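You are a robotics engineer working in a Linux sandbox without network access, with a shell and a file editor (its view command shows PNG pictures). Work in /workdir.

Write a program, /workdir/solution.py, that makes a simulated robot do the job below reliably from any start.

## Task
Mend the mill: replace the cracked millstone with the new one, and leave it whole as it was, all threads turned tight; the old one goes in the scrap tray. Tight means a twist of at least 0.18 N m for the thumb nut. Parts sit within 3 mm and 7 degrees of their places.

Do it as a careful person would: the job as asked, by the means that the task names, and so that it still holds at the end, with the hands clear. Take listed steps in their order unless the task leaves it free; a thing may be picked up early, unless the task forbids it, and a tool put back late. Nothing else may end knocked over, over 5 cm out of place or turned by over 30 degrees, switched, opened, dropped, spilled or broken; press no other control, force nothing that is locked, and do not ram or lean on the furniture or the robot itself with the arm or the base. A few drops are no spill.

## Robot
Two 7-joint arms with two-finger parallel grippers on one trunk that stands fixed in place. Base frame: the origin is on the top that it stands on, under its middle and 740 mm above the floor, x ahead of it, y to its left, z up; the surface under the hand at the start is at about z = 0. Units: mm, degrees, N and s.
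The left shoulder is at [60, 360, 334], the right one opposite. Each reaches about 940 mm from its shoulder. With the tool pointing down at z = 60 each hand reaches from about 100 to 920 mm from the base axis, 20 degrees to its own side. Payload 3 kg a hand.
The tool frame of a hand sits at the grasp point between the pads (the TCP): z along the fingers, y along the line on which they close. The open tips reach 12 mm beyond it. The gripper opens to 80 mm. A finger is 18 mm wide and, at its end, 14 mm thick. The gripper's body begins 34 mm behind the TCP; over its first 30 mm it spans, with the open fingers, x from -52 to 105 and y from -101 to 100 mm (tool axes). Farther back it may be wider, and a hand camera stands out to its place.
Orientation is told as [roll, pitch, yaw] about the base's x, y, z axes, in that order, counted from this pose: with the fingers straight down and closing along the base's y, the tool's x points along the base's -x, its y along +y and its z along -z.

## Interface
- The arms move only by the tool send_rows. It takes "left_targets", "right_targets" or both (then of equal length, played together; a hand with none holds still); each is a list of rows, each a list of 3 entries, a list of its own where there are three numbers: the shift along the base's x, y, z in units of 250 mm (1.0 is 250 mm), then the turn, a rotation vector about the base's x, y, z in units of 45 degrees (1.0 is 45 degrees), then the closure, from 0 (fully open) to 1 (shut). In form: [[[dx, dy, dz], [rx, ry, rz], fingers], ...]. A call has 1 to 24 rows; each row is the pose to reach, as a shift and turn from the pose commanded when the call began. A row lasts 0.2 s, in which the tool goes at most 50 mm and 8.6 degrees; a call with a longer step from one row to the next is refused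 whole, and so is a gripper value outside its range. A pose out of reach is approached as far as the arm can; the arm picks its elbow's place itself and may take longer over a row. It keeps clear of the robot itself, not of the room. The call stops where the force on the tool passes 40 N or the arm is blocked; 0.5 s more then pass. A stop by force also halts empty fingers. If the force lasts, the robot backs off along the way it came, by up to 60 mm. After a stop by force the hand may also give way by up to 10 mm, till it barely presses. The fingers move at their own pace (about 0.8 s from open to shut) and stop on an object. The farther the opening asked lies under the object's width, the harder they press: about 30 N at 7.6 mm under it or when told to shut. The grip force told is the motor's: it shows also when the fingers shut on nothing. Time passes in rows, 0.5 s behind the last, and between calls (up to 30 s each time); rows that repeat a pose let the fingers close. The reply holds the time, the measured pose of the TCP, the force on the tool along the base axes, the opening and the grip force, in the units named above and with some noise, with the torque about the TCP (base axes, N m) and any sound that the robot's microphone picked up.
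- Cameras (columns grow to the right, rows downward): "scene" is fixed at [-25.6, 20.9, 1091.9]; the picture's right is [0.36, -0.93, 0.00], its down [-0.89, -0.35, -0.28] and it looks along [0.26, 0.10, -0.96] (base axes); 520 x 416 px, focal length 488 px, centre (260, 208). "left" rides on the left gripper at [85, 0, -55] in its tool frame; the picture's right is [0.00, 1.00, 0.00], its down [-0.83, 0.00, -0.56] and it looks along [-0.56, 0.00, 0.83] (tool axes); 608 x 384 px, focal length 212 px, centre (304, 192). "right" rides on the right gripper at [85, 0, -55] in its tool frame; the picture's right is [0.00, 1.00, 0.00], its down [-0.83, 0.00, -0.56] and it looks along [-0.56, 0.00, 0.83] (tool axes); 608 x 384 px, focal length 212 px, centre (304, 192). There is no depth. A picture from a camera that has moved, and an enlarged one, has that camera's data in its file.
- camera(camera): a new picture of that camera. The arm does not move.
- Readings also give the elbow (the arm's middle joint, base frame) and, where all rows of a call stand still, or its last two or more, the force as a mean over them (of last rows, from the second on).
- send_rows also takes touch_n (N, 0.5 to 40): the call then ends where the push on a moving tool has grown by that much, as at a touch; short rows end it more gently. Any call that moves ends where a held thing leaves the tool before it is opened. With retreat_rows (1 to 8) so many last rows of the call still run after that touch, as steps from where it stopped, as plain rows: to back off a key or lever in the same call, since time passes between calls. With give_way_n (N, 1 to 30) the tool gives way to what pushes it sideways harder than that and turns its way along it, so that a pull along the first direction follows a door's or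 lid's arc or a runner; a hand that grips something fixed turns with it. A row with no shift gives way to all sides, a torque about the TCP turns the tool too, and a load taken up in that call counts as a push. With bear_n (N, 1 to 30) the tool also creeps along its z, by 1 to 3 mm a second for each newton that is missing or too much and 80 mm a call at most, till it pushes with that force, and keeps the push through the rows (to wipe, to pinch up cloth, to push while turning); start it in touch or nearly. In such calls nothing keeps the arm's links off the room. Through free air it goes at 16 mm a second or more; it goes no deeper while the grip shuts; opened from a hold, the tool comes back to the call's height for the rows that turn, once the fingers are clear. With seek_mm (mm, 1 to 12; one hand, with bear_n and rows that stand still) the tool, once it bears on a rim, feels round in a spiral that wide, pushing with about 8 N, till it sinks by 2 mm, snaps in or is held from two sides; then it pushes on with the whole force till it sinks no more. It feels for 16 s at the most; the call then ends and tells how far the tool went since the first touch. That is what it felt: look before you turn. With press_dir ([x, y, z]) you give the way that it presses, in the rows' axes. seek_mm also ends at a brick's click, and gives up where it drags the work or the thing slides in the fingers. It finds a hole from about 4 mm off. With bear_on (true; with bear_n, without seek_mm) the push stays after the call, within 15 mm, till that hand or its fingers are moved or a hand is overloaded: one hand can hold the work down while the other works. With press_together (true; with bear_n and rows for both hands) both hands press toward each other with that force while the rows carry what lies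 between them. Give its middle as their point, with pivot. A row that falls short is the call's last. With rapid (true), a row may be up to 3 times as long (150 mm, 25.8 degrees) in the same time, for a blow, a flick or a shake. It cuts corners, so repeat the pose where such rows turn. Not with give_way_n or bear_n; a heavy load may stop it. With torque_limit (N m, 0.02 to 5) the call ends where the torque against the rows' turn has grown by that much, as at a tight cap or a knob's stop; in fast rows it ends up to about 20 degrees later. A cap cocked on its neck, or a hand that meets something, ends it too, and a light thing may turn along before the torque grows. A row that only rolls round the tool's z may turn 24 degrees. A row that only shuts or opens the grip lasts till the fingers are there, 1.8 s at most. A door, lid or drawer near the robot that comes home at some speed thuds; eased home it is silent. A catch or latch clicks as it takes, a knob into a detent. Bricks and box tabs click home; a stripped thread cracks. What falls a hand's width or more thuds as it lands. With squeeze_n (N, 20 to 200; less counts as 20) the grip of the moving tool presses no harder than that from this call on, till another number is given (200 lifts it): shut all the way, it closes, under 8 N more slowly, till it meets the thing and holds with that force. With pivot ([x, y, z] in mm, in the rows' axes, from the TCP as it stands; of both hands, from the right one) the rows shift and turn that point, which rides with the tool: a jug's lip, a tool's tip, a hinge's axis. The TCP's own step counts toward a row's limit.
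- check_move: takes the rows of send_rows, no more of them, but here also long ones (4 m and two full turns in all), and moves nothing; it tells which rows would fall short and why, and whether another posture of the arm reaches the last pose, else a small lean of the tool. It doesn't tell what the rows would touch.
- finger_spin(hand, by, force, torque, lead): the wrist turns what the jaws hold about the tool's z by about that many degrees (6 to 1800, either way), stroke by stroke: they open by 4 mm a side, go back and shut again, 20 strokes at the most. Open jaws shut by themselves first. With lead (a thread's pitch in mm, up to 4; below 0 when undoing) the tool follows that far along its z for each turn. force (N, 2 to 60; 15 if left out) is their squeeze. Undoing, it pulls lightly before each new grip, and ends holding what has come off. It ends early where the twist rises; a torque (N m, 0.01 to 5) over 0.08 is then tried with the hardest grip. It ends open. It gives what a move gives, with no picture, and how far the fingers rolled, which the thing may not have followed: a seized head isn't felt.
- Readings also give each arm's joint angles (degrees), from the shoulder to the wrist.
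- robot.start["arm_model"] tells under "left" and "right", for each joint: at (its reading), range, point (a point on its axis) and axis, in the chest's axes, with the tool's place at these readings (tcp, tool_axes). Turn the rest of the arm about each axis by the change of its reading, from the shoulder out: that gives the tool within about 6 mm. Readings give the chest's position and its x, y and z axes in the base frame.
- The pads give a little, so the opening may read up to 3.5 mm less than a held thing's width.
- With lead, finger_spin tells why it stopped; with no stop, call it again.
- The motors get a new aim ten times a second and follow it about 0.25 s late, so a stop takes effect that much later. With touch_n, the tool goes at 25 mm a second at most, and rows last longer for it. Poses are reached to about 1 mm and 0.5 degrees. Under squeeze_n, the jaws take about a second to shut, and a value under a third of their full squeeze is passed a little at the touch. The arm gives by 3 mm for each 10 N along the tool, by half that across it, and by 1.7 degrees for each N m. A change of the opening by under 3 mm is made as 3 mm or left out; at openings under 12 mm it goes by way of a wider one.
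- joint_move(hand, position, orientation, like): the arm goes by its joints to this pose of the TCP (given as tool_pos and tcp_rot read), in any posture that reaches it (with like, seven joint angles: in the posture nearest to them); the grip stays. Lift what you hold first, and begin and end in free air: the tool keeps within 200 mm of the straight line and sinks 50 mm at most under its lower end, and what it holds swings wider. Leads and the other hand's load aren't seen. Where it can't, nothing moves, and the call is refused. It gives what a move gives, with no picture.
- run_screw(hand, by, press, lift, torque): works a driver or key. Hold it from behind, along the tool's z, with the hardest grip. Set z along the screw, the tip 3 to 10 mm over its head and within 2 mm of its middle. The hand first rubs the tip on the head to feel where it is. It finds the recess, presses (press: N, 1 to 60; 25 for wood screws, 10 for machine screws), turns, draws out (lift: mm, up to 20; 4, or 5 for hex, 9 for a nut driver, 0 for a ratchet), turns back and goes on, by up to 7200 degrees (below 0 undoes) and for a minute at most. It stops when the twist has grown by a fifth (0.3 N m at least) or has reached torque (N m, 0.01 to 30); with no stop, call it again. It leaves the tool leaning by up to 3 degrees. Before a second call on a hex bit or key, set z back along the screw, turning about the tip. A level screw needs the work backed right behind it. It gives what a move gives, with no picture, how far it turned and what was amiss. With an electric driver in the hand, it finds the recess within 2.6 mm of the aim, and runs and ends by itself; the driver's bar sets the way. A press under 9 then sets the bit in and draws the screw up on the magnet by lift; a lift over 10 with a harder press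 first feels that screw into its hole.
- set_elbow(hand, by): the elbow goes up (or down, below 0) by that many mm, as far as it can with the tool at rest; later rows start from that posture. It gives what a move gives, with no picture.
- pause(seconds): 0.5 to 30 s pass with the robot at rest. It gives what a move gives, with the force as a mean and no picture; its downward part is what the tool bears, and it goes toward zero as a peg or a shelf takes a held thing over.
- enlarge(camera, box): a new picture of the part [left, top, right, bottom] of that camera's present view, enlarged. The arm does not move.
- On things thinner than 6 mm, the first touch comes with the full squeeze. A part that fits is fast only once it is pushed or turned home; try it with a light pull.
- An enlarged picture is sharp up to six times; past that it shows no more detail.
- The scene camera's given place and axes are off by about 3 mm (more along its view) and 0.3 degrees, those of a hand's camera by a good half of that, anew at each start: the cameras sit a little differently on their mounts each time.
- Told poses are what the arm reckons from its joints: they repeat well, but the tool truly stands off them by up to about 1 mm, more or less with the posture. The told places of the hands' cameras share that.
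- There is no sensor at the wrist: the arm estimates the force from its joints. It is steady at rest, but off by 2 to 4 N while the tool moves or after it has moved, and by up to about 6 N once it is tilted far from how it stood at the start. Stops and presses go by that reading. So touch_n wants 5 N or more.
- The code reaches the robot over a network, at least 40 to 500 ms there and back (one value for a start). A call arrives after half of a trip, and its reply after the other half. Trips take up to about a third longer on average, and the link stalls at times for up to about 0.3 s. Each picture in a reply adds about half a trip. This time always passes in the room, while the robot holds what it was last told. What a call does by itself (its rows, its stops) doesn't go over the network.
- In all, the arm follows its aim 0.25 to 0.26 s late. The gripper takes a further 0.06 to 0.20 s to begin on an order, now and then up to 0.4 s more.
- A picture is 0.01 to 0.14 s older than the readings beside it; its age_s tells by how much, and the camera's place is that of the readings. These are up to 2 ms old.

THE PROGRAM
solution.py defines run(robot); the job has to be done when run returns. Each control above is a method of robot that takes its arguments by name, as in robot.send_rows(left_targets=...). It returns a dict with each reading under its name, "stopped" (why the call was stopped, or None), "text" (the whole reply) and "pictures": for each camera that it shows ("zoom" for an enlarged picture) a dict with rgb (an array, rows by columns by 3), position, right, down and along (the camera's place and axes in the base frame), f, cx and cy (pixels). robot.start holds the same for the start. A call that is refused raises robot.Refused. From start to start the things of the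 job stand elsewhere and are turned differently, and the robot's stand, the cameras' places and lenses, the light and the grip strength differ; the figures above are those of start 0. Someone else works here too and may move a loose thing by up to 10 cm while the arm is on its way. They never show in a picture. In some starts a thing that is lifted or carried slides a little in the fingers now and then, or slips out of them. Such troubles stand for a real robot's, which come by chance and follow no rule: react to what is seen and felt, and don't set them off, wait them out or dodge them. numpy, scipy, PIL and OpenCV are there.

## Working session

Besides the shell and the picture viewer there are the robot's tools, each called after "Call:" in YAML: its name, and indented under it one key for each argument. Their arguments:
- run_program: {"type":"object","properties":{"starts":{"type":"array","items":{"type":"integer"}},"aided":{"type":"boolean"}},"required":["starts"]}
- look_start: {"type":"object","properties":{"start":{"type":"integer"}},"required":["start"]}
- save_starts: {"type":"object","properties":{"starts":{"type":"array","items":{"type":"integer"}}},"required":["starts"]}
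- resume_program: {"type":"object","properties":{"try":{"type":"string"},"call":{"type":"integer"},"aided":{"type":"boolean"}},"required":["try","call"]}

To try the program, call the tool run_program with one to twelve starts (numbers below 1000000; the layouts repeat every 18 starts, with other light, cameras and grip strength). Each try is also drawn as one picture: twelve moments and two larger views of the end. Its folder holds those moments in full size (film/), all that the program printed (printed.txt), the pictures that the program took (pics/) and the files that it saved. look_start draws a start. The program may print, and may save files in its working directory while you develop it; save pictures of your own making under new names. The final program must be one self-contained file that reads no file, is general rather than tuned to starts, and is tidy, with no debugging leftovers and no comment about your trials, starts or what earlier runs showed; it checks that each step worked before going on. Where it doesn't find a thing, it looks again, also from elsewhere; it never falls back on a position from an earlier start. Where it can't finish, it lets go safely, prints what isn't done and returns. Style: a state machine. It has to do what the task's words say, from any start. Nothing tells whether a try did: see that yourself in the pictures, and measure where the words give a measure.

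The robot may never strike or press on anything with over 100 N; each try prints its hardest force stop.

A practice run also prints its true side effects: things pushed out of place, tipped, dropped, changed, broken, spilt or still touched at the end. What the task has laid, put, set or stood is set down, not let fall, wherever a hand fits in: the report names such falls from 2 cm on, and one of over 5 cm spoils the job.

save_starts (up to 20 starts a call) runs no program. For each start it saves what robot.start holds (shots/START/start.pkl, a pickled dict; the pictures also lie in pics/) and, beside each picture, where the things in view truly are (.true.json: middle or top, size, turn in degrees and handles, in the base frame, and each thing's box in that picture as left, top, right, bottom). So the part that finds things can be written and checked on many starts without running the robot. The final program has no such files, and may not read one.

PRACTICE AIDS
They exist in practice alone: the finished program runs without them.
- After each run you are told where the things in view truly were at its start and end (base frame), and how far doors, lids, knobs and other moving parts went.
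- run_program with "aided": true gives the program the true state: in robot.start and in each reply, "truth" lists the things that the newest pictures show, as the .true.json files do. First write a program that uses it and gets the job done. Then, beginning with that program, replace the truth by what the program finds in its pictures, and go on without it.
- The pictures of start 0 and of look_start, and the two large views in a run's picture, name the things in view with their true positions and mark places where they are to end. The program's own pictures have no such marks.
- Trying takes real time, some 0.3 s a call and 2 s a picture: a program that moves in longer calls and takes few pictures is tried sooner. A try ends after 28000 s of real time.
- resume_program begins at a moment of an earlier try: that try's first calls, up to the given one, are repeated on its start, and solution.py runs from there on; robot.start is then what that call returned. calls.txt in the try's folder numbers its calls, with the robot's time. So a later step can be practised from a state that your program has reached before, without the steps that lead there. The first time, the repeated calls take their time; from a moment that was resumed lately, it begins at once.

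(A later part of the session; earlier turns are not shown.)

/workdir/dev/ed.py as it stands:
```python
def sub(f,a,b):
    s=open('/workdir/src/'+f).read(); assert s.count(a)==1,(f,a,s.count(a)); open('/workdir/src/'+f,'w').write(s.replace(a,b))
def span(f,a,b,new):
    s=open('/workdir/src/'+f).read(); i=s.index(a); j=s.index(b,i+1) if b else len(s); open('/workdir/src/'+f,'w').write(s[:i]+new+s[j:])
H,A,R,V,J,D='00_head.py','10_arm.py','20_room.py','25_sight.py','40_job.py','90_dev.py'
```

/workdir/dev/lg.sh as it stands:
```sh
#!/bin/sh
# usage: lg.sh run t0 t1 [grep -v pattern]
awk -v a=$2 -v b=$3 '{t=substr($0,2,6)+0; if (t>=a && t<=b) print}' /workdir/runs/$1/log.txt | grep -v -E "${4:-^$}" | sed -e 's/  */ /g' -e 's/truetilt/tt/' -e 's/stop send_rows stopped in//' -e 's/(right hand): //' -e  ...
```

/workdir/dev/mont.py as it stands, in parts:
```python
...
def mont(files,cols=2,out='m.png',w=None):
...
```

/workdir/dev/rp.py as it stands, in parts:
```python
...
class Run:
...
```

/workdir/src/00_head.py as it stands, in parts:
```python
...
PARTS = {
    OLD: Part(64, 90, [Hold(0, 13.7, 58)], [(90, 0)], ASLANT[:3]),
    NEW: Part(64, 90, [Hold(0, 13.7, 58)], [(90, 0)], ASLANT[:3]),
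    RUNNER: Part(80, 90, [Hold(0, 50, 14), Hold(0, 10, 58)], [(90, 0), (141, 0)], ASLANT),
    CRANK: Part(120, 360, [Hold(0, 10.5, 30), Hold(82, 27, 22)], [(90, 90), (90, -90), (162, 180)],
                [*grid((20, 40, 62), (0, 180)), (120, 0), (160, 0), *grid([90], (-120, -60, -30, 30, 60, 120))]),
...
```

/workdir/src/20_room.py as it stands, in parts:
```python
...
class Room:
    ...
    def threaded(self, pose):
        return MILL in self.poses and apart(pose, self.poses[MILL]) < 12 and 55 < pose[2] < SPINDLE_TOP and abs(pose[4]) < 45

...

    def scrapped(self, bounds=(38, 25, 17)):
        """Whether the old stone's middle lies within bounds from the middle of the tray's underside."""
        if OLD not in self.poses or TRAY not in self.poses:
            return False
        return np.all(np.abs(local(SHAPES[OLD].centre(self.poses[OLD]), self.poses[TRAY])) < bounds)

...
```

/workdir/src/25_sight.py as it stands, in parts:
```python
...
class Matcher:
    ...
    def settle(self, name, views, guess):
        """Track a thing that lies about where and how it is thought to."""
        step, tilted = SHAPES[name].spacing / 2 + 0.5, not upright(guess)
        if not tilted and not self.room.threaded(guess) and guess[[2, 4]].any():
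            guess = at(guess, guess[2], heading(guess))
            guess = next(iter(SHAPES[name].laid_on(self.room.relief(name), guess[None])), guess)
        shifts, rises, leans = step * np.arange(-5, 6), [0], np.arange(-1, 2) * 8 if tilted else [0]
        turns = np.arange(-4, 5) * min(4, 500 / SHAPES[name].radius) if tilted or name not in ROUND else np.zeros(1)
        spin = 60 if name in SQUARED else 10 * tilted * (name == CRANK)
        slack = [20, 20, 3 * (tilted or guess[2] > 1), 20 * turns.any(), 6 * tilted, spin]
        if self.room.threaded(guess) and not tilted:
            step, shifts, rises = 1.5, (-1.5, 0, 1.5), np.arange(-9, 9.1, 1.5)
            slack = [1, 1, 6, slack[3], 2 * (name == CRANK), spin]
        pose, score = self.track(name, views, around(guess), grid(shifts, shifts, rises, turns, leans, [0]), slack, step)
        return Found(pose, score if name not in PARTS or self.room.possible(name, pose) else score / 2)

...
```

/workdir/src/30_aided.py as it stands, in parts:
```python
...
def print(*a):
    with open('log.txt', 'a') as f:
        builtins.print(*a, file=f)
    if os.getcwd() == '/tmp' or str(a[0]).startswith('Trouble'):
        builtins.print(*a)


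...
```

```bash
cd /workdir/dev; ./lg.sh 034_start156 0 9999 'settle|check |elbow|text' | head -70; python mkresume.py 031_start161 137 decide
```

```text
[ 296.5 c 1 p 1] APPROACH crank fitting
[ 296.5 c 1 p 1] travel of 0 (7,) None
[ 301.8 c 3 p 1] travel of 73 (7,) cost 394 [180.2 -40.5 15.5 209.3 35 0 ] Grip
[ 305.5 c 7 p 3] LIFT crank 
[ 309.1 c 10 p 4] in_fingers crank 0.33 [ 0.2 2 1.1 38.6 -160.8 30 ] -> [ -1.2 0.9 3.5 37 -164 30 ] ERR [-5.5 -2.9 32.1] yaw -104.7 tt 160
[ 309.1 c 10 p 4] SET_ASIDE crank 
[ 318.1 c 13 p 4] travel of 600 () cost 123 [197.4 179.1 78.3 58.7 -25 0 ] Grip
[ 321.6 c 16 p 4]  row 7 touch [198.3 179.2 80.2] 29.4
[ 323.9 c 20 p 6] sweep crank [0.03, 0.02, 0.0] [315.6 49.3 121.8 102.9 22.2 -3.3] ERR [ 80.5 -125.7 128.8] yaw -98.4 tt 80
[ 323.9 c 20 p 6] sweep crank [0.54, 0.41, 0.41, 0.09, 0.08, 0.06] [242.5 155.7 12.7 109 79 81.5] ERR [ 7.4 -19.4 19.7] yaw -7.5 tt 80
[ 323.9 c 21 p 7] sweep crank [0.53, 0.28, 0.13, 0.13, 0.13, 0.11, 0.11, 0.1, 0.1, 0.08, 0.07, 0.07, 0.07, 0.06, 0.05, 0.05, 0.05, 0.05, 0.04, 0.02] [242.5 155.7 12.9 109
[ 323.9 c 21 p 7] identify crank 0.53 [242.5 155.7 12.9 109.5 79.3 84.8] ERR [ 7.4 -19.3 19.9] yaw -3.8 tt 80
[ 323.9 c 21 p 7] hunt crank 0.53 [242.5 155.7 12.9 109.5 79.3 84.8] ERR [ 7.4 -19.3 19.9] yaw -3.8 tt 80
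[ 323.9 c 22 p 8] APPROACH crank 
[ 323.9 c 22 p 8] travel of 0 (7,) None
[ 340.1 c 27 p 8] travel of 18 (7,) cost 148 [156.4 155.8 15.5 289.2 5 0 ] Grip
[ 343.8 c 32 p 11] LIFT crank 
[ 347.8 c 35 p 12] in_fingers crank 0.52 [ -1.7 -81.3 27.9 -97.6 87.1 22 ] -> [ -1.4 -81.1 27.9 -96.4 86.5 22 ] ERR [ 7.6 -21.2 20 ] yaw -3.2 tt 81
[ 347.8 c 35 p 12] SET_ASIDE crank 
[ 352.8 c 37 p 12] travel of 600 () cost 133 [304.1 257.4 30.8 208.7 50 0 ] Grip
[ 355.9 c 39 p 12]  row 7 touch [304.1 257.2 26 ] 21.1
[ 358.1 c 43 p 14] sweep crank [] [] []
[ 358.1 c 43 p 14] sweep crank [0.4, 0.12, 0.05, 0.04, 0.04, 0.03] [330.7 179.7 14.4 26.6 84.2 89.8] ERR [-20 -9.5 21.4] yaw -0.6 tt 80
[ 358.1 c 44 p 15] sweep crank [0.14, 0.13, 0.09, 0.09, 0.06, 0.05, 0.05, 0.04, 0.04, 0.04, 0.04, 0.03, 0.03, 0.03, 0.02, 0.02, 0.02, 0.02, 0.02, 0.01] [332.6 180.7 14.1 
[ 358.1 c 44 p 15] identify crank 0.40 [330.7 179.6 14.1 26.9 83.3 87.7] ERR [-20 -9.7 21.1] yaw -2.4 tt 80
[ 358.1 c 44 p 15] sweep crank [0.06, 0.03, 0.02, 0.02, 0.02, 0.01] [358.7 116.3 63.2 203.2 85.6 -65.2] ERR [ 7.9 -73 70.2] yaw 21.0 tt 80
[ 358.1 c 44 p 15] hunt crank 0.40 [330.7 179.6 14.1 26.9 83.3 87.7] ERR [-20 -9.7 21.1] yaw -2.4 tt 80
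[ 358.1 c 45 p 16] APPROACH crank 
[ 358.1 c 45 p 16] travel of 0 (7,) None
[ 369.3 c 47 p 16] travel of 22 (7,) cost 112 [318.2 265.1 15.5 207.9 -10 0 ] Grip
[ 372.4 c 51 p 18] LIFT crank 
[ 375.9 c 54 p 19] in_fingers crank 0.54 [ -2.9 -81.6 28.5 -95.5 71.2 22 ] -> [ -2.4 -81.7 27.6 -95.1 70.4 22 ] ERR [-20.3 -11.2 21.4] yaw -3.8 tt 81
[ 375.9 c 54 p 19] SET_ASIDE crank 
[ 380.0 c 56 p 19]  row 10 the held thing left the tool[299 254.2 95.6] 0.0
[ 380.0 c 56 p 19] TROUBLE the crank slipped out of the fingers
[ 380.0 c 56 p 19] RECOVER crank 
[ 382.4 c 59 p 19] SEARCH crank 
[ 384.9 c 61 p 19] travel of 263 () cost -2 [257.5 223 250 219.4 34 0 ] NoneType
[ 384.9 c 62 p 20] sweep crank [0.03, 0.02, 0.02, 0.01, 0.01, 0.0] [302 37.3 146.3 22.4 24.4 9.7] ERR [ -20.6 -137.4 146.3] yaw -96.9 tt 0
[ 384.9 c 62 p 20] sweep crank [0.63, 0.09, 0.07, 0.02, 0.01, 0.0] [321.1 174.9 0 128.5] ERR [-1.4 0.2 0 ] yaw -0.5 tt 0
[ 384.9 c 63 p 21] sweep crank [0.65, 0.37, 0.17, 0.12, 0.1, 0.1, 0.09, 0.08, 0.07, 0.07, 0.06, 0.06, 0.06, 0.06, 0.05, 0.05, 0.05, 0.05, 0.04, 0.03] [321 174.7 0 128.6] 
[ 384.9 c 63 p 21] identify crank 0.65 [321 174.7 0 128.6] ERR [-1.5] yaw -0.4 tt 0
[ 384.9 c 63 p 21] hunt crank 0.65 [321 174.7 0 128.6] ERR [-1.5] yaw -0.4 tt 0
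[ 384.9 c 63 p 21] APPROACH crank 
[ 384.9 c 63 p 21] travel of 8 (7,) None
[ 407.0 c 67 p 21] travel of 621 (7,) cost 42 [270 238.5 31 -50 5 0 ] Grip
[ 410.2 c 71 p 23] LIFT crank 
[ 413.6 c 74 p 24] in_fingers crank 0.37 [-81.6 2 31 178.6 5 22 ] -> [-81.1 1.8 30.9 179.2 4.8 22 ] ERR [-1.5 0.9 -0.1] yaw 0.3 tt 0
[ 413.6 c 74 p 24] SET_ASIDE crank 
[ 422.0 c 77 p 24] travel of 600 () cost 56 [328.8 238.4 30.9 178.7 4.8 0 ] Grip
[ 424.8 c 79 p 24]  row 6 touch [329.2 238.3 31.3] 21.1
[ 426.7 c 82 p 25] APPROACH crank 
[ 428.6 c 84 p 25] travel of 10 (7,) cost 0 [245.9 240.9 14.5 178] Grip
[ 431.5 c 88 p 27] LIFT crank fitting
[ 435.4 c 91 p 28] in_fingers crank 0.64 [ 0 0 14.5 180 0 30 ] -> [ 0.1 -0.1 15.2 179.7 1.3 30 ] ERR [-1.9 0.4 -1.2] yaw 0.0 tt 0
[ 435.4 c 91 p 28] FIT crank fitting
[ 439.2 c 93 p 28] travel of 1 () cost 4 [309.5 50.1 135.2 90.3 1.3 0 ] Grip
[ 439.2 c 94 p 29] in_fingers crank 0.59 [ 0.1 0 15.2 179.7 1.3 30 ] -> [ 0.7 -0.7 15.6 179.7 1.2 30 ] ERR [ 0.1 0.3 -2.6] yaw -0.1 tt 2
[ 443.6 c 96 p 29]  row 13 touch[309.8 51.8 134.6] 29.4
[ 446.9 c101 p 31] APPROACH nut fitting
[ 446.9 c101 p 31] travel of 0 (7,) None
[ 450.6 c103 p 31] travel of 24 (7,) cost 65 [490.5 -49.6 18.2 150.7 -25 0 ] Grip
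[ 455.5 c108 p 33] APPROACH nut 
[ 455.5 c108 p 33] travel of 0 (7,) None
[ 456.8 c110 p 33] travel of 24 (7,) cost 58 [492.2 -50.7 19.5 152.5 -25 0 ] Grip
[ 461.6 c115 p 35] APPROACH nut 
[ 461.6 c115 p 35] travel of 0 (7,) None
[ 469.2 c118 p 35] travel of 24 (7,) cost 79 [492.7 -50.9 19.3 -28 35 0 ] Grip
[ 469.2 c120 p 37] sweep nut [] [] []
[ 469.2 c120 p 37] sweep nut [0.28, 0.23, 0.05, 0.04, 0.03, 0.02] [500.7 -55.6 8 144.4 71.5 0 ] ERR [12.7 -7.6 4 ] yaw 0.4 tt 90
decide 137 {'part': 'cracked millstone', 'fitting': False, 'studied': True, 'tight': False} ['mill', 'leaflet', 'new millstone', 'thumb nut', 'crank', 'runner stone', 'scrap tray', 'cracked millstone'] []
```

Call:
resume_program:
  try: "031_start161"
  call: 137
  aided: true

```text
start 161: the program ran to its end; ended at 718 s after 231 calls; force stops 0; side effects: none; picture: runs/035_start161/film.png
truly, at the start (base frame, mm): new millstone middle [259.0, 240.0, 8.0], turned 120.0 degrees; runner stone middle [360.0, 100.0, 107.0], turned -90.0 degrees; mill crank middle [360.0, 61.0, 142.0], turned -90.0 degrees; thumb nut middle [360.0, 100.0, 145.0], turned -90.0 degrees; cracked millstone middle [360.0, 100.0, 72.0], turned -90.0 degrees; scrap tray top [259.0, -133.0, 4.0], turned -104.0 degrees; leaflet middle [509.0, 436.0, 133.0], turned -82.0 degrees; poppy seed mill middle [348.0, 100.0, 75.0], turned -90.0 degrees
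truly, at the end (base frame, mm): new millstone middle [360.0, 100.0, 72.0], turned 90.0 degrees; runner stone middle [360.0, 100.0, 106.0], turned 0.0 degrees; mill crank middle [359.0, 61.0, 142.0], turned -91.0 degrees; thumb nut middle [360.0, 100.0, 145.0], turned -138.0 degrees; cracked millstone middle [267.0, -140.0, 12.0], turned -45.0 degrees; scrap tray top [255.0, -176.0, 4.0], turned -100.0 degrees; scrap tray middle [255.0, -176.0, 15.0], turned -100.0 degrees
done True t=717 pics 76 gap 450 []
```

```bash
cd /workdir/dev; ./lg.sh 035_start161 0 9999 'sweep|settle|check |elbow|text|identify|travel of 0' | head -70
```

```text
[ 275.7 c 1 p 1] PUSH_IN cracked 
[ 279.0 c 3 p 1] travel of 12 () cost 98 [273.7 -93.4 47 76.4] NoneType
[ 289.8 c 10 p 4] hunt cracked 0.67 [273.6 -97.2 2 135.5 0 -3.6] ERR [ 0.6 -0.2 -2 ] yaw -0.1 tt 0
[ 289.8 c 16 p 10] hunt scrap tray 0.30 [ 244 -195.2 0 75.8] ERR [-15 -63.2 0 ] yaw -0.2 tt 0
[ 289.8 c 17 p 11] APPROACH cracked 
[ 289.8 c 17 p 11] travel of 18 (7,) None
[ 301.1 c 19 p 11] travel of 108 (7,) cost 44 [273.9 -95.8 19.3 80 20 0 ] Grip
[ 309.1 c 24 p 13] APPROACH cracked 
[ 309.1 c 24 p 13] travel of 18 (7,) None
[ 311.4 c 26 p 13] travel of 108 (7,) cost 43 [273.8 -96.1 19.2 80 20 0 ] Grip
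[ 311.4 c 31 p 18] hunt cracked 0.40 [ 270.4 -135.7 13.7 157.2 18.9 5.9] ERR [3.4 4.3 9.7] yaw 28.1 tt 0
[ 311.4 c 32 p 19] PUSH_IN cracked 
[ 329.6 c 34 p 19] travel of 12 () cost 171 [ 277.2 -139.2 47 -54.6] NoneType
[ 341.0 c 41 p 22] hunt cracked 0.63 [ 267.2 -140.9 3.1 313.5 0.1 2.3] ERR [ 0.2 -0.9 -0.9] yaw 0.9 tt 0
[ 341.0 c 45 p 26] hunt scrap tray 0.58 [ 255.7 -176.7 0 79.8] ERR [ 0.7 -0.7 0 ] yaw -0.2 tt 0
[ 341.0 c 46 p 27] APPROACH new 
[ 359.9 c 56 p 27] travel of 72 (7,) cost 54 [256.7 240 16.5 210 45 0 ] Grip
[ 363.2 c 60 p 29] LIFT new fitting
[ 368.2 c 64 p 30] in_fingers new 0.59 [ 2.8 0 16.5 180 45 58 ] -> [ 1.4 -0.4 17.8 -179.8 44.7 58 ] ERR [ 0.1 -0.3 -2 ] yaw -0.1 tt 0
[ 368.2 c 64 p 30] FIT new fitting
[ 371.4 c 66 p 30] travel of 4 () cost 27 [358.9 99.8 81.8 179.3 44.7 0 ] Grip
[ 371.4 c 67 p 31] in_fingers new 0.57 [ 1.4 0 17.8 180.2 44.7 58 ] -> [ 1.6 -0.1 19.5 -177.6 44.8 58 ] ERR [ 0 -0.1 -1.3] yaw -0.2 tt 1
[ 379.7 c 71 p 31]  row 11 touch[359.1 99.8 90.9] 57.1
[ 379.7 c 72 p 32] in_fingers new 0.59 [ 1.6 0 19.5 182.4 44.8 58 ] -> [ 2 0 19.2 -177 44.7 58 ] ERR [ 1 -0.3 -1.3] yaw 0.2 tt 1
[ 386.0 c 73 p 32]  row 2 it sank and bears again, or is held from two sides[358.4 99.7 82 ] 57.1
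[ 387.1 c 74 p 32]  row 2 touch [358.4 99.8 82 ] 57.1
[ 389.9 c 77 p 33] APPROACH runner fitting
[ 399.0 c 80 p 33] travel of 4 (7,) cost 17 [448.5 -51.6 70.3 -65.5] Grip
[ 399.0 c 84 p 37] hunt runner 0.50 [442.1 -39 61 295.4 137.1 77.7] ERR [-5.9 12 38.5] yaw 15.1 tt 0
[ 399.0 c 85 p 38] APPROACH runner fitting
[ 420.4 c 87 p 38] travel of 12 (7,) cost 181 [447.2 -48.4 54.3 -59.9 50 0 ] Grip
[ 420.4 c 89 p 40] APPROACH runner 
[ 428.8 c 92 p 40] travel of 12 (7,) cost 232 [449.2 -53.8 49.2 132.4 -25 0 ] Grip
[ 428.8 c 98 p 46] hunt runner 0.21 [463.6 -61.1 48.3 147.5 109.4 40.3] ERR [ 15.6 -10.1 25.8] yaw 9.8 tt 0
[ 467.8 c102 p 48] LIFT runner 
[ 472.3 c105 p 49] in_fingers runner 0.29 [ 1.8 -0.1 6.4 161 153.1 58 ] -> [ 1.7 0.7 7.2 161.3 154.7 58 ] ERR [-0.5 0.9 34.4] yaw 23.1 tt 0
[ 472.3 c105 p 49] SET_ASIDE runner 
[ 477.8 c107 p 49] travel of 600 () cost 103 [ 508.6 -158 36.6 116.8 50 0 ] Grip
[ 480.9 c109 p 49]  row 7 touch [ 508.9 -157.8 34.7] 55.8
[ 484.0 c115 p 52] hunt runner 0.54 [ 517.5 -168.4 28.4 118.2 90.9 56 ] ERR [ 13.5 -23.4 25.9] yaw -33.8 tt 90
[ 484.0 c116 p 53] APPROACH runner 
[ 500.0 c120 p 53] travel of 20 (7,) cost 113 [ 512.4 -159 32.3 -61.7 -10 0 ] Grip
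[ 503.4 c124 p 55] LIFT runner 
[ 507.7 c127 p 56] in_fingers runner 0.70 [ 3.9 0 10.7 -118.4 79.7 58 ] -> [ 3.1 -0.5 10.6 -121.3 79.6 58 ] ERR [ 12.8 -23.5 25.6] yaw -31.1 tt 90
[ 507.7 c127 p 56] SET_ASIDE runner 
[ 513.9 c129 p 56] travel of 600 () cost 145 [ 473.3 -254.3 25.1 56.8 50 0 ] Grip
[ 516.8 c131 p 56]  row 6 touch [ 473.1 -254.8 24.2] 57.1
[ 519.4 c135 p 58] APPROACH runner 
[ 523.7 c137 p 58] travel of 8 (7,) cost 8 [ 475.8 -254.8 54 109.8] Grip
[ 527.0 c141 p 60] LIFT runner fitting
[ 530.6 c144 p 61] in_fingers runner 0.57 [ 0 0 54 -180 0 14.] -> [ -0.8 0.3 54.2 178.9 0.3 14 ] ERR [-0.3 0.8 -1.1] yaw -1.2 tt 0
[ 530.6 c144 p 61] FIT runner fitting
[ 535.7 c146 p 61] travel of 4 () cost 1 [360.3 99 134.2 90 0.3 0 ] Grip
[ 535.7 c147 p 62] in_fingers runner 0.57 [ -0.8 0 54.2 -180 0.3 14 ] -> [ -0.8 0.5 54.5 178.6 0.3 14 ] ERR [-0.2 0.8 -0.6] yaw -1.0 tt 0
[ 542.3 c149 p 62]  row 23 touch[360.4 99.6 134 ] 13.9
[ 545.2 c152 p 63] APPROACH crank fitting
[ 549.1 c155 p 63] travel of 10 (7,) cost 1 [516.9 30.8 14.5 116.9] Grip
[ 553.2 c160 p 65] LIFT crank fitting
[ 556.8 c163 p 66] in_fingers crank 0.61 [ 0 0 14.5 180 0 30 ] -> [ -1 0.4 15.7 -179.3 0.9 30 ] ERR [0 0.8 -0.6] yaw 0.4 tt 0
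[ 556.8 c163 p 66] FIT crank fitting
[ 560.0 c165 p 66] travel of 1 () cost 1 [360.3 98.8 135.7 89.3 0.9 0 ] Grip
[ 560.0 c166 p 67] in_fingers crank 0.60 [ -1 0 15.7 180.7 0.9 30 ] -> [ -1.2 0.4 15.9 -179.2 0.6 30 ] ERR [ 0.5 0.8 -2 ] yaw -0.2 tt 1
[ 564.4 c168 p 67]  row 12 touch[359.5 99.4 137.5] 29.2
[ 567.2 c171 p 68] APPROACH nut fitting
[ 571.2 c174 p 68] travel of 72 (7,) cost 1 [445.4 -47.3 17 100] Grip
[ 574.5 c178 p 70] LIFT nut fitting
[ 579.1 c182 p 71] in_fingers nut 0.54 [ 0 0 17 156.2 0 30 ] -> [ 0.2 0.4 17 156.2 -1.1 30 ] ERR [ 0.6 -0.7 -0.1] yaw 0.4 tt 0
[ 579.1 c182 p 71] FIT nut fitting
[ 582.5 c184 p 71] travel of 24 () cost 0 [360.3 100 151 98.2 -1.1 0 ] Grip
[ 582.5 c185 p 72] in_fingers nut 0.52 [ 0.2 0 17 156.2 -1.1 30 ] -> [ 0.1 0.8 17.3 156.2 -1.3 30 ] ERR [ 0.6 -0.1 -0.5] yaw -0.3 tt 1
```

```bash
cd /workdir/dev; python - <<'E'
from rp import *
r=Run('035_start161')
print(len(r.files))
for k in range(0,28):
    p=r.pics[k] if hasattr(r,'pics') else None
    t=[(x['name'][:7],np.round(x.get('centre',x.get('top'))).tolist(),x['yaw'],x.get('tilt')) for x in (p['truth'] or []) if x['name'] in('scrap tray','cracked millstone')]
    print(k,p['call'],p['kind'],t)
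mont([r.files[k] for k in (0,1,4,10,11,13,18,19,22)],3,'/workdir/m.png',w=500)
E
```

```text
Traceback (most recent call last):
  File "<stdin>", line 2, in <module>
  File "/workdir/dev/rp.py", line 28, in __init__
    assert len(s.files)==len(s.P),(len(s.files),len(s.P))
           ^^^^^^^^^^^^^^^^^^^^^^
AssertionError: (77, 76)
```

```bash
cd /workdir/dev; cat rp.py; ls ../runs/035_start161/pics | head
```

```text
"""replay tools for runs made with 90_dev.py"""
import sys,os,glob,pickle,time,types,numpy as np,cv2
sys.path.insert(0,'/workdir/dev')
from util import load
from mont import mont
np.set_printoptions(precision=1,suppress=True,linewidth=200)
def loadsrc(*files):
    m=types.ModuleType('S'); sys.modules['S']=m
    exec(compile(''.join(open('/workdir/src/'+f).read() for f in files),'S','exec'),m.__dict__); return m
S=loadsrc('00_head.py','10_arm.py','20_room.py','25_sight.py')
TRUE = {'thumb nut': S.NUT, 'mill crank': S.CRANK, 'runner stone': S.RUNNER, 'cracked millstone': S.OLD, 'new millstone': S.NEW,'poppy seed mill': S.MILL, 'scrap tray': S.TRAY, 'leaflet': S.LEAFLET}
def tpose(t):
    c = t.get('centre', t.get('top'))
    p = np.array([c[0], c[1], t.get('foot_top_z', [0])[0], t['yaw'], t.get('tilt', 0), 0.])
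    a, n = np.radians(p[3]), t['name']
    if n == 'mill crank': p[:2] -= 39 * np.array([np.cos(a), np.sin(a)])
    if n == 'poppy seed mill': p[:2] += 12 * np.array([-np.sin(a), np.cos(a)])
    if 'size' in t and len(t['size']) == 3 and n != 'scrap tray': p[2] = c[2] - t['size'][2] / 2
    if n in ('scrap tray', 'leaflet', 'poppy seed mill'): p[2] = 0
    return p
class B:
    def __init__(s,y): s.shoulder=np.array([60,y,334.])
class Run:
    def __init__(s,d):
        s.d=d if '/' in d else '/workdir/runs/'+d
        D=pickle.load(open(s.d+'/dev.pkl','rb')); s.P,s.states=D['pics'],D['states']
        s.files=sorted((f for f in glob.glob(s.d+'/pics/*.png') if not os.path.basename(f).startswith('000_')),key=lambda f:int(os.path.basename(f).split('_')[0]))
        assert len(s.files)==len(s.P),(len(s.files),len(s.P))
    def arm(s,p):
        l=s.P[p-1]; return types.SimpleNamespace(pose=l['pose'],turned=l['turned'],width=l['width'],held=l['held'],grip=l["grip"] and (S.Grip if len(l["grip"])==6 else S.Pinch)(*l["grip"]),hand='right')
    def view(s,p,mount=None):
        pic=load(s.files[p-1]); v=S.View(pic,s.arm(p),s.P[p-1]['mount'] if mount is None else mount); v.rgb=pic['rgb']; return v
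    def truth(s,p):
        T={}
        for l in s.P[:p]:
            for t in l['truth'] or []:
                if t['name'] in TRUE and ('centre' in t or TRUE[t['name']] not in T): T[TRUE[t['name']]]=tpose(t)
        return T
    def matcher(s,p):
        room=S.Room([B(-360),B(360)]); room.poses=dict(s.P[p-1]['room']); room.table=s.P[p-1]["table"]; room.handled=s.P[p-1].get("handled",set(S.PARTS)); return S.Matcher(room)
def draw(v,m,name,pose,col=(255,0,255),im=None,k=1):
    if im is None: im=cv2.resize(np.ascontiguousarray(v.rgb[...,::-1]),None,fx=k,fy=k)
    for _,marks in m.sightings(name,[v],pose):
        for q in (v.project(S.place(marks.points,pose))+.5)*k-.5: cv2.circle(im,tuple(int(round(x)) for x in q),1,col,-1)
    return im
def crop(v,P,size=400,m=12,gamma=.75):
    q=v.project(P); lo=q.min(0)-m; hi=q.max(0)+m; c=(lo+hi)/2; r=(hi-lo).max()/2; s=size/2/r
    M=np.array([[s,0,size/2-s*c[0]],[0,s,size/2-s*c[1]]]); im=cv2.warpAffine(np.ascontiguousarray(v.rgb[:,:,::-1]),M,(size,size),flags=cv2.INTER_CUBIC)
    return (255*(im/255.)**gamma).astype(np.uint8),(lambda P:(v.project(P)-c)*s+size/2)
def dots(im,q,col=(255,255,0),r=1):
    for x,y in q:
        if abs(x)<1e4 and abs(y)<1e4: cv2.circle(im,(int(x*16),int(y*16)),int(16*r),col,-1,cv2.LINE_AA,4)
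def over(v,m,name,pose,size=400,text='',margin=25):
    im,pr=crop(v,S.place(S.SHAPES[name].hull,pose),size,margin)
    for _,marks in m.sightings(name,[v],pose): dots(im,pr(S.place(marks.points,pose)))
    cv2.putText(im,text,(4,14),0,.5,(255,255,255),1); return im
class Refused(Exception): pass
def job_at(d,k,SS=None):
    """a Job without a robot, in the state k of a run"""
    SS=SS or loadsrc('00_head.py','10_arm.py','20_room.py','25_sight.py','40_job.py')
    st=Run(d).states[k]; start=pickle.load(open('/workdir/shots/0/start.pkl','rb'))
    robot=types.SimpleNamespace(start=start,Refused=Refused,check_move=lambda **k:{})
    job=SS.Job(robot); r=job.room; r.poses=dict(st['room']); r.table=st['table']; r.crank_turn=st['crank_turn']
    a=job.arm; a.aim=a.pose=st['aim']; a.aim_turned=a.turned=SS.rotation(a.aim); a.held=st['held']; a.grip=st['grip'] and SS.Grip(*st['grip']); a.opening=st['opening']; a.width=a.grip.width if a.grip else a.opening
    for n,v in st['job'].items(): setattr(job,n,v)
    job.spins=st['spins']; return SS,job
168_zoom.json
168_zoom.png
169_right.json
169_right.png
177_zoom.json
177_zoom.png
178_right.json
178_right.png
179_zoom.json
179_zoom.png
```

```bash
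cd /workdir/dev; sed -i 's/^        assert len(s.files)==len(s.P),(len(s.files),len(s.P))/        s.files=s.files[len(s.files)-len(s.P):]/' rp.py; python - <<'E'
from rp import *
r=Run('035_start161')
for k in range(0,28):
    p=r.P[k]
    t=[(x['name'][:7],np.round(x.get('centre',x.get('top'))).tolist(),x['yaw'],x.get('tilt')) for x in (p['truth'] or []) if x['name'] in('scrap tray','cracked millstone') and 'centre' in x]
    print(k,p['call'],p['kind'],t)
mont([r.files[k] for k in (0,2,5,11,12,14,18,19,22)],3,'/workdir/m.png',w=500)
E
```

```text
0 1 camera [('cracked', [276.0, -84.0, 28.0], -47.0, 38), ('scrap t', [259.0, -132.0, 15.0], -104.0, 0)]
1 8 enlarge [('cracked', [273.0, -97.0, 12.0], -48.0, 0), ('scrap t', [259.0, -132.0, 15.0], -104.0, 0)]
2 9 camera [('cracked', [273.0, -97.0, 12.0], -48.0, 0), ('scrap t', [259.0, -132.0, 15.0], -104.0, 0)]
3 10 enlarge [('cracked', [273.0, -97.0, 12.0], -48.0, 0), ('scrap t', [259.0, -132.0, 15.0], -104.0, 0)]
4 11 enlarge [('cracked', [273.0, -97.0, 12.0], -48.0, 0), ('scrap t', [259.0, -132.0, 15.0], -104.0, 0)]
5 12 enlarge [('cracked', [273.0, -97.0, 12.0], -48.0, 0), ('scrap t', [259.0, -132.0, 15.0], -104.0, 0)]
6 13 camera [('cracked', [273.0, -97.0, 12.0], -48.0, 0), ('scrap t', [259.0, -132.0, 15.0], -104.0, 0)]
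7 14 enlarge [('cracked', [273.0, -97.0, 12.0], -48.0, 0), ('scrap t', [259.0, -132.0, 15.0], -104.0, 0)]
8 15 enlarge [('cracked', [273.0, -97.0, 12.0], -48.0, 0), ('scrap t', [259.0, -132.0, 15.0], -104.0, 0)]
9 16 enlarge [('cracked', [273.0, -97.0, 12.0], -48.0, 0), ('scrap t', [259.0, -132.0, 15.0], -104.0, 0)]
10 17 enlarge [('cracked', [273.0, -97.0, 12.0], -48.0, 0), ('scrap t', [259.0, -132.0, 15.0], -104.0, 0)]
11 20 enlarge [('cracked', [273.0, -97.0, 12.0], -48.0, 0), ('scrap t', [259.0, -132.0, 15.0], -104.0, 0)]
12 23 enlarge [('cracked', [267.0, -140.0, 12.0], -45.0, 0), ('scrap t', [255.0, -176.0, 15.0], -100.0, 0)]
13 27 enlarge [('cracked', [267.0, -140.0, 12.0], -45.0, 0), ('scrap t', [255.0, -176.0, 15.0], -100.0, 0)]
14 28 camera [('cracked', [267.0, -140.0, 12.0], -45.0, 0), ('scrap t', [255.0, -176.0, 15.0], -100.0, 0)]
15 29 enlarge [('cracked', [267.0, -140.0, 12.0], -45.0, 0), ('scrap t', [255.0, -176.0, 15.0], -100.0, 0)]
16 30 enlarge [('cracked', [267.0, -140.0, 12.0], -45.0, 0), ('scrap t', [255.0, -176.0, 15.0], -100.0, 0)]
17 31 enlarge [('cracked', [267.0, -140.0, 12.0], -45.0, 0), ('scrap t', [255.0, -176.0, 15.0], -100.0, 0)]
18 32 enlarge [('cracked', [267.0, -140.0, 12.0], -45.0, 0), ('scrap t', [255.0, -176.0, 15.0], -100.0, 0)]
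19 39 enlarge [('cracked', [267.0, -140.0, 12.0], -45.0, 0), ('scrap t', [255.0, -176.0, 15.0], -100.0, 0)]
20 40 camera [('cracked', [267.0, -140.0, 12.0], -45.0, 0), ('scrap t', [255.0, -176.0, 15.0], -100.0, 0)]
21 41 enlarge [('cracked', [267.0, -140.0, 12.0], -45.0, 0), ('scrap t', [255.0, -176.0, 15.0], -100.0, 0)]
22 42 enlarge [('cracked', [267.0, -140.0, 12.0], -45.0, 0), ('scrap t', [255.0, -176.0, 15.0], -100.0, 0)]
23 43 enlarge [('cracked', [267.0, -140.0, 12.0], -45.0, 0), ('scrap t', [255.0, -176.0, 15.0], -100.0, 0)]
24 44 camera [('cracked', [267.0, -140.0, 12.0], -45.0, 0), ('scrap t', [255.0, -176.0, 15.0], -100.0, 0)]
25 45 enlarge [('cracked', [267.0, -140.0, 12.0], -45.0, 0), ('scrap t', [255.0, -176.0, 15.0], -100.0, 0)]
26 46 enlarge [('cracked', [267.0, -140.0, 12.0], -45.0, 0), ('scrap t', [255.0, -176.0, 15.0], -100.0, 0)]
27 57 enlarge [('cracked', [267.0, -140.0, 12.0], -45.0, 0), ('scrap t', [255.0, -176.0, 15.0], -100.0, 0)]
```

View /workdir/m.png

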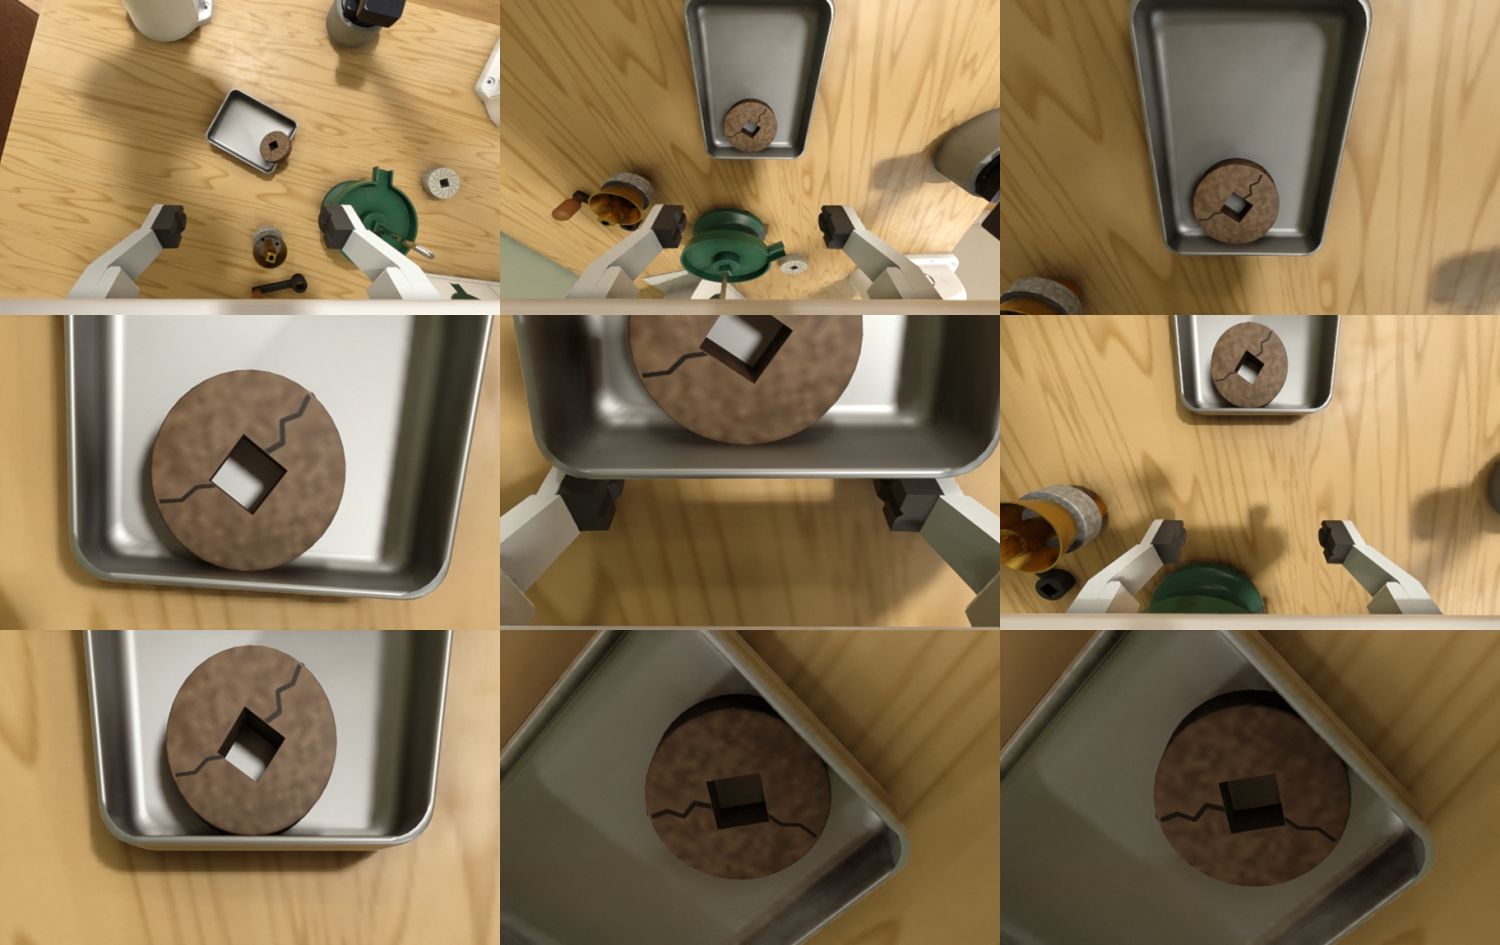

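```bash
cd /workdir/dev; ./lg.sh 035_start161 270 345 | grep -v 'sweep cracked' | head -40; sed -n 1,400p ../runs/035_start161/calls.txt | sed -n 136,165p | cut -c1-200
```

```text
[ 275.7 c 1 p 1] PUSH_IN cracked 
[ 279.0 c 3 p 1] elbow gap 656 [ 123.1 -288.9 647.2] [ 16.9 2.7 37.3 156.6 -4.1 21.2 -18.5]
[ 279.0 c 3 p 1] travel of 12 () cost 98 [273.7 -93.4 47 76.4] NoneType
[ 283.0 c 4 p 1] elbow gap 581 [ 198 -259.9 612.7] [ 25 17.5 23.1 153.1 -31.9 12.5 2 ]
[ 289.8 c 8 p 2] check cracked -0.12 [284.8 -91.4 17.5 265.3 39.7 -62.7] ERR [11.8 5.6 13.5] yaw -19.4 tt 0
[ 289.8 c 10 p 4] identify cracked 0.67 [273.6 -97.2 2 135.5 0 -3.6] ERR [ 0.6 -0.2 -2 ] yaw -0.1 tt 0
[ 289.8 c 10 p 4] hunt cracked 0.67 [273.6 -97.2 2 135.5 0 -3.6] ERR [ 0.6 -0.2 -2 ] yaw -0.1 tt 0
[ 289.8 c 11 p 5] check cracked 0.67 [273.6 -97.2 1.8 131.9] ERR [ 0.6 -0.2 -2.2] yaw -0.1 tt 0
[ 289.8 c 12 p 6] check scrap tray 0.21 [ 251.1 -144.9 19.7 76.9] ERR [ -7.9 -12.9 19.7] yaw 0.9 tt 0
[ 289.8 c 13 p 7] sweep scrap tray [] [] []
[ 289.8 c 13 p 7] sweep scrap tray [0.58, 0.33, 0.21, 0.19, 0.14, 0.09] [ 260 -135.2 0 77.5] ERR [ 1 -3.2 0 ] yaw 1.5 tt 0
[ 289.8 c 14 p 8] identify scrap tray 0.17 [ 264.9 -145.8 16.3 75.9] ERR [ 5.9 -13.8 16.3] yaw -0.1 tt 0
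[ 289.8 c 15 p 9] identify scrap tray 0.30 [ 244 -195.2 0 75.8] ERR [-15 -63.2 0 ] yaw -0.2 tt 0
[ 289.8 c 16 p 10] identify scrap tray 0.00 [ 282.8 -134.5 15.7 165.9] ERR [23.8 -2.5 15.7] yaw 89.9 tt 0
[ 289.8 c 16 p 10] hunt scrap tray 0.30 [ 244 -195.2 0 75.8] ERR [-15 -63.2 0 ] yaw -0.2 tt 0
[ 289.8 c 17 p 11] check scrap tray 0.31 [ 244.2 -195.3 0 76.1] ERR [-14.8 -63.3 0 ] yaw 0.1 tt 0
[ 289.8 c 17 p 11] APPROACH cracked 
[ 289.8 c 17 p 11] travel of 18 (7,) None
[ 301.1 c 19 p 11] travel of 108 (7,) cost 44 [273.9 -95.8 19.3 80 20 0 ] Grip
[ 301.1 c 20 p 12] check cracked 0.68 [273.6 -97.5 1.8 131.9 0 0.8] ERR [ 0.6 -0.5 -2.2] yaw 0.7 tt 0
[ 302.3 c 21 p 12] elbow gap 546 [ 232.9 -264.1 594 ] [ 13.6 25 39.9 141.4 -35.9 44.3 5.2]
[ 307.1 c 23 p 13] check cracked 0.01 [ 278 -100.3 1.3 132.7 0 -23.9] ERR [11 39.7 -2.7] yaw -26.2 tt 0
[ 309.1 c 24 p 13] APPROACH cracked 
[ 309.1 c 24 p 13] travel of 18 (7,) None
[ 311.4 c 26 p 13] travel of 108 (7,) cost 43 [273.8 -96.1 19.2 80 20 0 ] Grip
[ 311.4 c 27 p 14] check cracked 0.02 [274.8 -83.3 2.1 132.7 0 -7.6] ERR [ 7.8 56.7 -1.9] yaw -9.9 tt 0
[ 311.4 c 29 p 16] identify cracked 0.31 [ 266.1 -106.6 31 255.1 86.4 -16.4] ERR [-0.9 33.4 27 ] yaw 13.7 tt 0
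[ 311.4 c 30 p 17] identify cracked 0.39 [ 269.5 -121.8 28.8 79.9 94.4 -22 ] ERR [ 2.5 18.2 24.8] yaw 12.8 tt 0
[ 311.4 c 31 p 18] identify cracked 0.40 [ 270.4 -135.7 13.7 157.2 18.9 5.9] ERR [3.4 4.3 9.7] yaw 28.1 tt 0
[ 311.4 c 31 p 18] hunt cracked 0.40 [ 270.4 -135.7 13.7 157.2 18.9 5.9] ERR [3.4 4.3 9.7] yaw 28.1 tt 0
[ 311.4 c 32 p 19] check cracked 0.39 [ 270.3 -136.1 12.8 155.4 18 11 ] ERR [3.3 3.9 8.8] yaw 31.4 tt 0
[ 311.4 c 32 p 19] PUSH_IN cracked 
[ 329.6 c 34 p 19] travel of 12 () cost 171 [ 277.2 -139.2 47 -54.6] NoneType
[ 341.0 c 39 p 20] check cracked 0.39 [ 269.9 -141.7 5.3 147 22.5 -6.8] ERR [ 2.9 -1.7 1.3] yaw 5.3 tt 0
[ 341.0 c 41 p 22] identify cracked 0.63 [ 267.2 -140.9 3.1 313.5 0.1 2.3] ERR [ 0.2 -0.9 -0.9] yaw 0.9 tt 0
[ 341.0 c 41 p 22] hunt cracked 0.63 [ 267.2 -140.9 3.1 313.5 0.1 2.3] ERR [ 0.2 -0.9 -0.9] yaw 0.9 tt 0
[ 341.0 c 42 p 23] check cracked 0.65 [ 267.3 -141.3 2.5 315.9 0 -0.1] ERR [ 0.3 -1.3 -1.5] yaw 0.8 tt 0
[ 341.0 c 43 p 24] check scrap tray 0.32 [ 249.3 -173.1 11.2 80] ERR [-5.7 2.9 11.2] yaw -0.0 tt 0
[ 341.0 c 44 p 25] sweep scrap tray [] [] []
[ 341.0 c 44 p 25] sweep scrap tray [0.57, 0.23, 0.23, 0.2, 0.2, 0.16] [ 255.8 -176.9 0 79.9] ERR [ 0.8 -0.9 0 ] yaw -0.1 tt 0
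136 270.7 s enlarge
137 275.7 s enlarge
138 275.9 s camera
139 276.2 s check_move
140 279.0 s send_rows
141 283.0 s send_rows
142 286.9 s send_rows
143 288.2 s send_rows
144 289.8 s send_rows
145 289.9 s enlarge
146 290.4 s camera
147 292.6 s enlarge
148 295.6 s enlarge
149 296.0 s enlarge
150 296.4 s camera
151 297.1 s enlarge
152 297.5 s enlarge
153 297.9 s enlarge
154 298.3 s enlarge
155 299.5 s check_move
156 301.1 s send_rows
157 301.2 s enlarge
158 302.3 s send_rows
159 307.1 s send_rows
160 307.2 s enlarge
161 309.1 s send_rows
162 310.1 s check_move
163 311.4 s send_rows
164 311.5 s enlarge
165 311.9 s camera
```

```bash
cd /workdir; PYTHONPATH=dev python - <<'E'
from ed import *
sub(V,"        if not tilted and not self.room.threaded(guess) and guess[[2, 4]].any():","        if name in PARTS and not tilted and not self.room.threaded(guess) and guess[[2, 4]].any():")
sub(R,"bounds=(38, 25, 17)","bounds=(50, 35, 17)")
E
cd dev; python mkresume.py 031_start161 137 decide
```

```text
decide 137 {'part': 'cracked millstone', 'fitting': False, 'studied': True, 'tight': False} ['mill', 'leaflet', 'new millstone', 'thumb nut', 'crank', 'runner stone', 'scrap tray', 'cracked millstone'] []
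```

Call:
resume_program:
  try: "031_start161"
  call: 137
  aided: true

```text
start 161: the program ran to its end; ended at 909 s after 227 calls; force stops 0; side effects: none; picture: runs/036_start161/film.png
truly, at the start (base frame, mm): new millstone middle [259.0, 240.0, 8.0], turned 120.0 degrees; runner stone middle [360.0, 100.0, 107.0], turned -90.0 degrees; mill crank middle [360.0, 61.0, 142.0], turned -90.0 degrees; thumb nut middle [360.0, 100.0, 145.0], turned -90.0 degrees; cracked millstone middle [360.0, 100.0, 72.0], turned -90.0 degrees; scrap tray top [259.0, -133.0, 4.0], turned -104.0 degrees; leaflet middle [509.0, 436.0, 133.0], turned -82.0 degrees; poppy seed mill middle [348.0, 100.0, 75.0], turned -90.0 degrees
truly, at the end (base frame, mm): new millstone middle [360.0, 100.0, 72.0], turned 88.0 degrees; runner stone middle [360.0, 100.0, 106.0], turned 179.0 degrees; mill crank middle [360.0, 61.0, 142.0], turned -91.0 degrees; thumb nut middle [360.0, 100.0, 145.0], turned -138.0 degrees; cracked millstone middle [271.0, -101.0, 12.0], turned -47.0 degrees; scrap tray top [259.0, -132.0, 4.0], turned -104.0 degrees; scrap tray middle [259.0, -132.0, 15.0], turned -104.0 degrees; poppy seed mill middle [348.0, 100.0, 75.0], turned -91.0 degrees
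done True t=908 pics 96 gap 451 []
```

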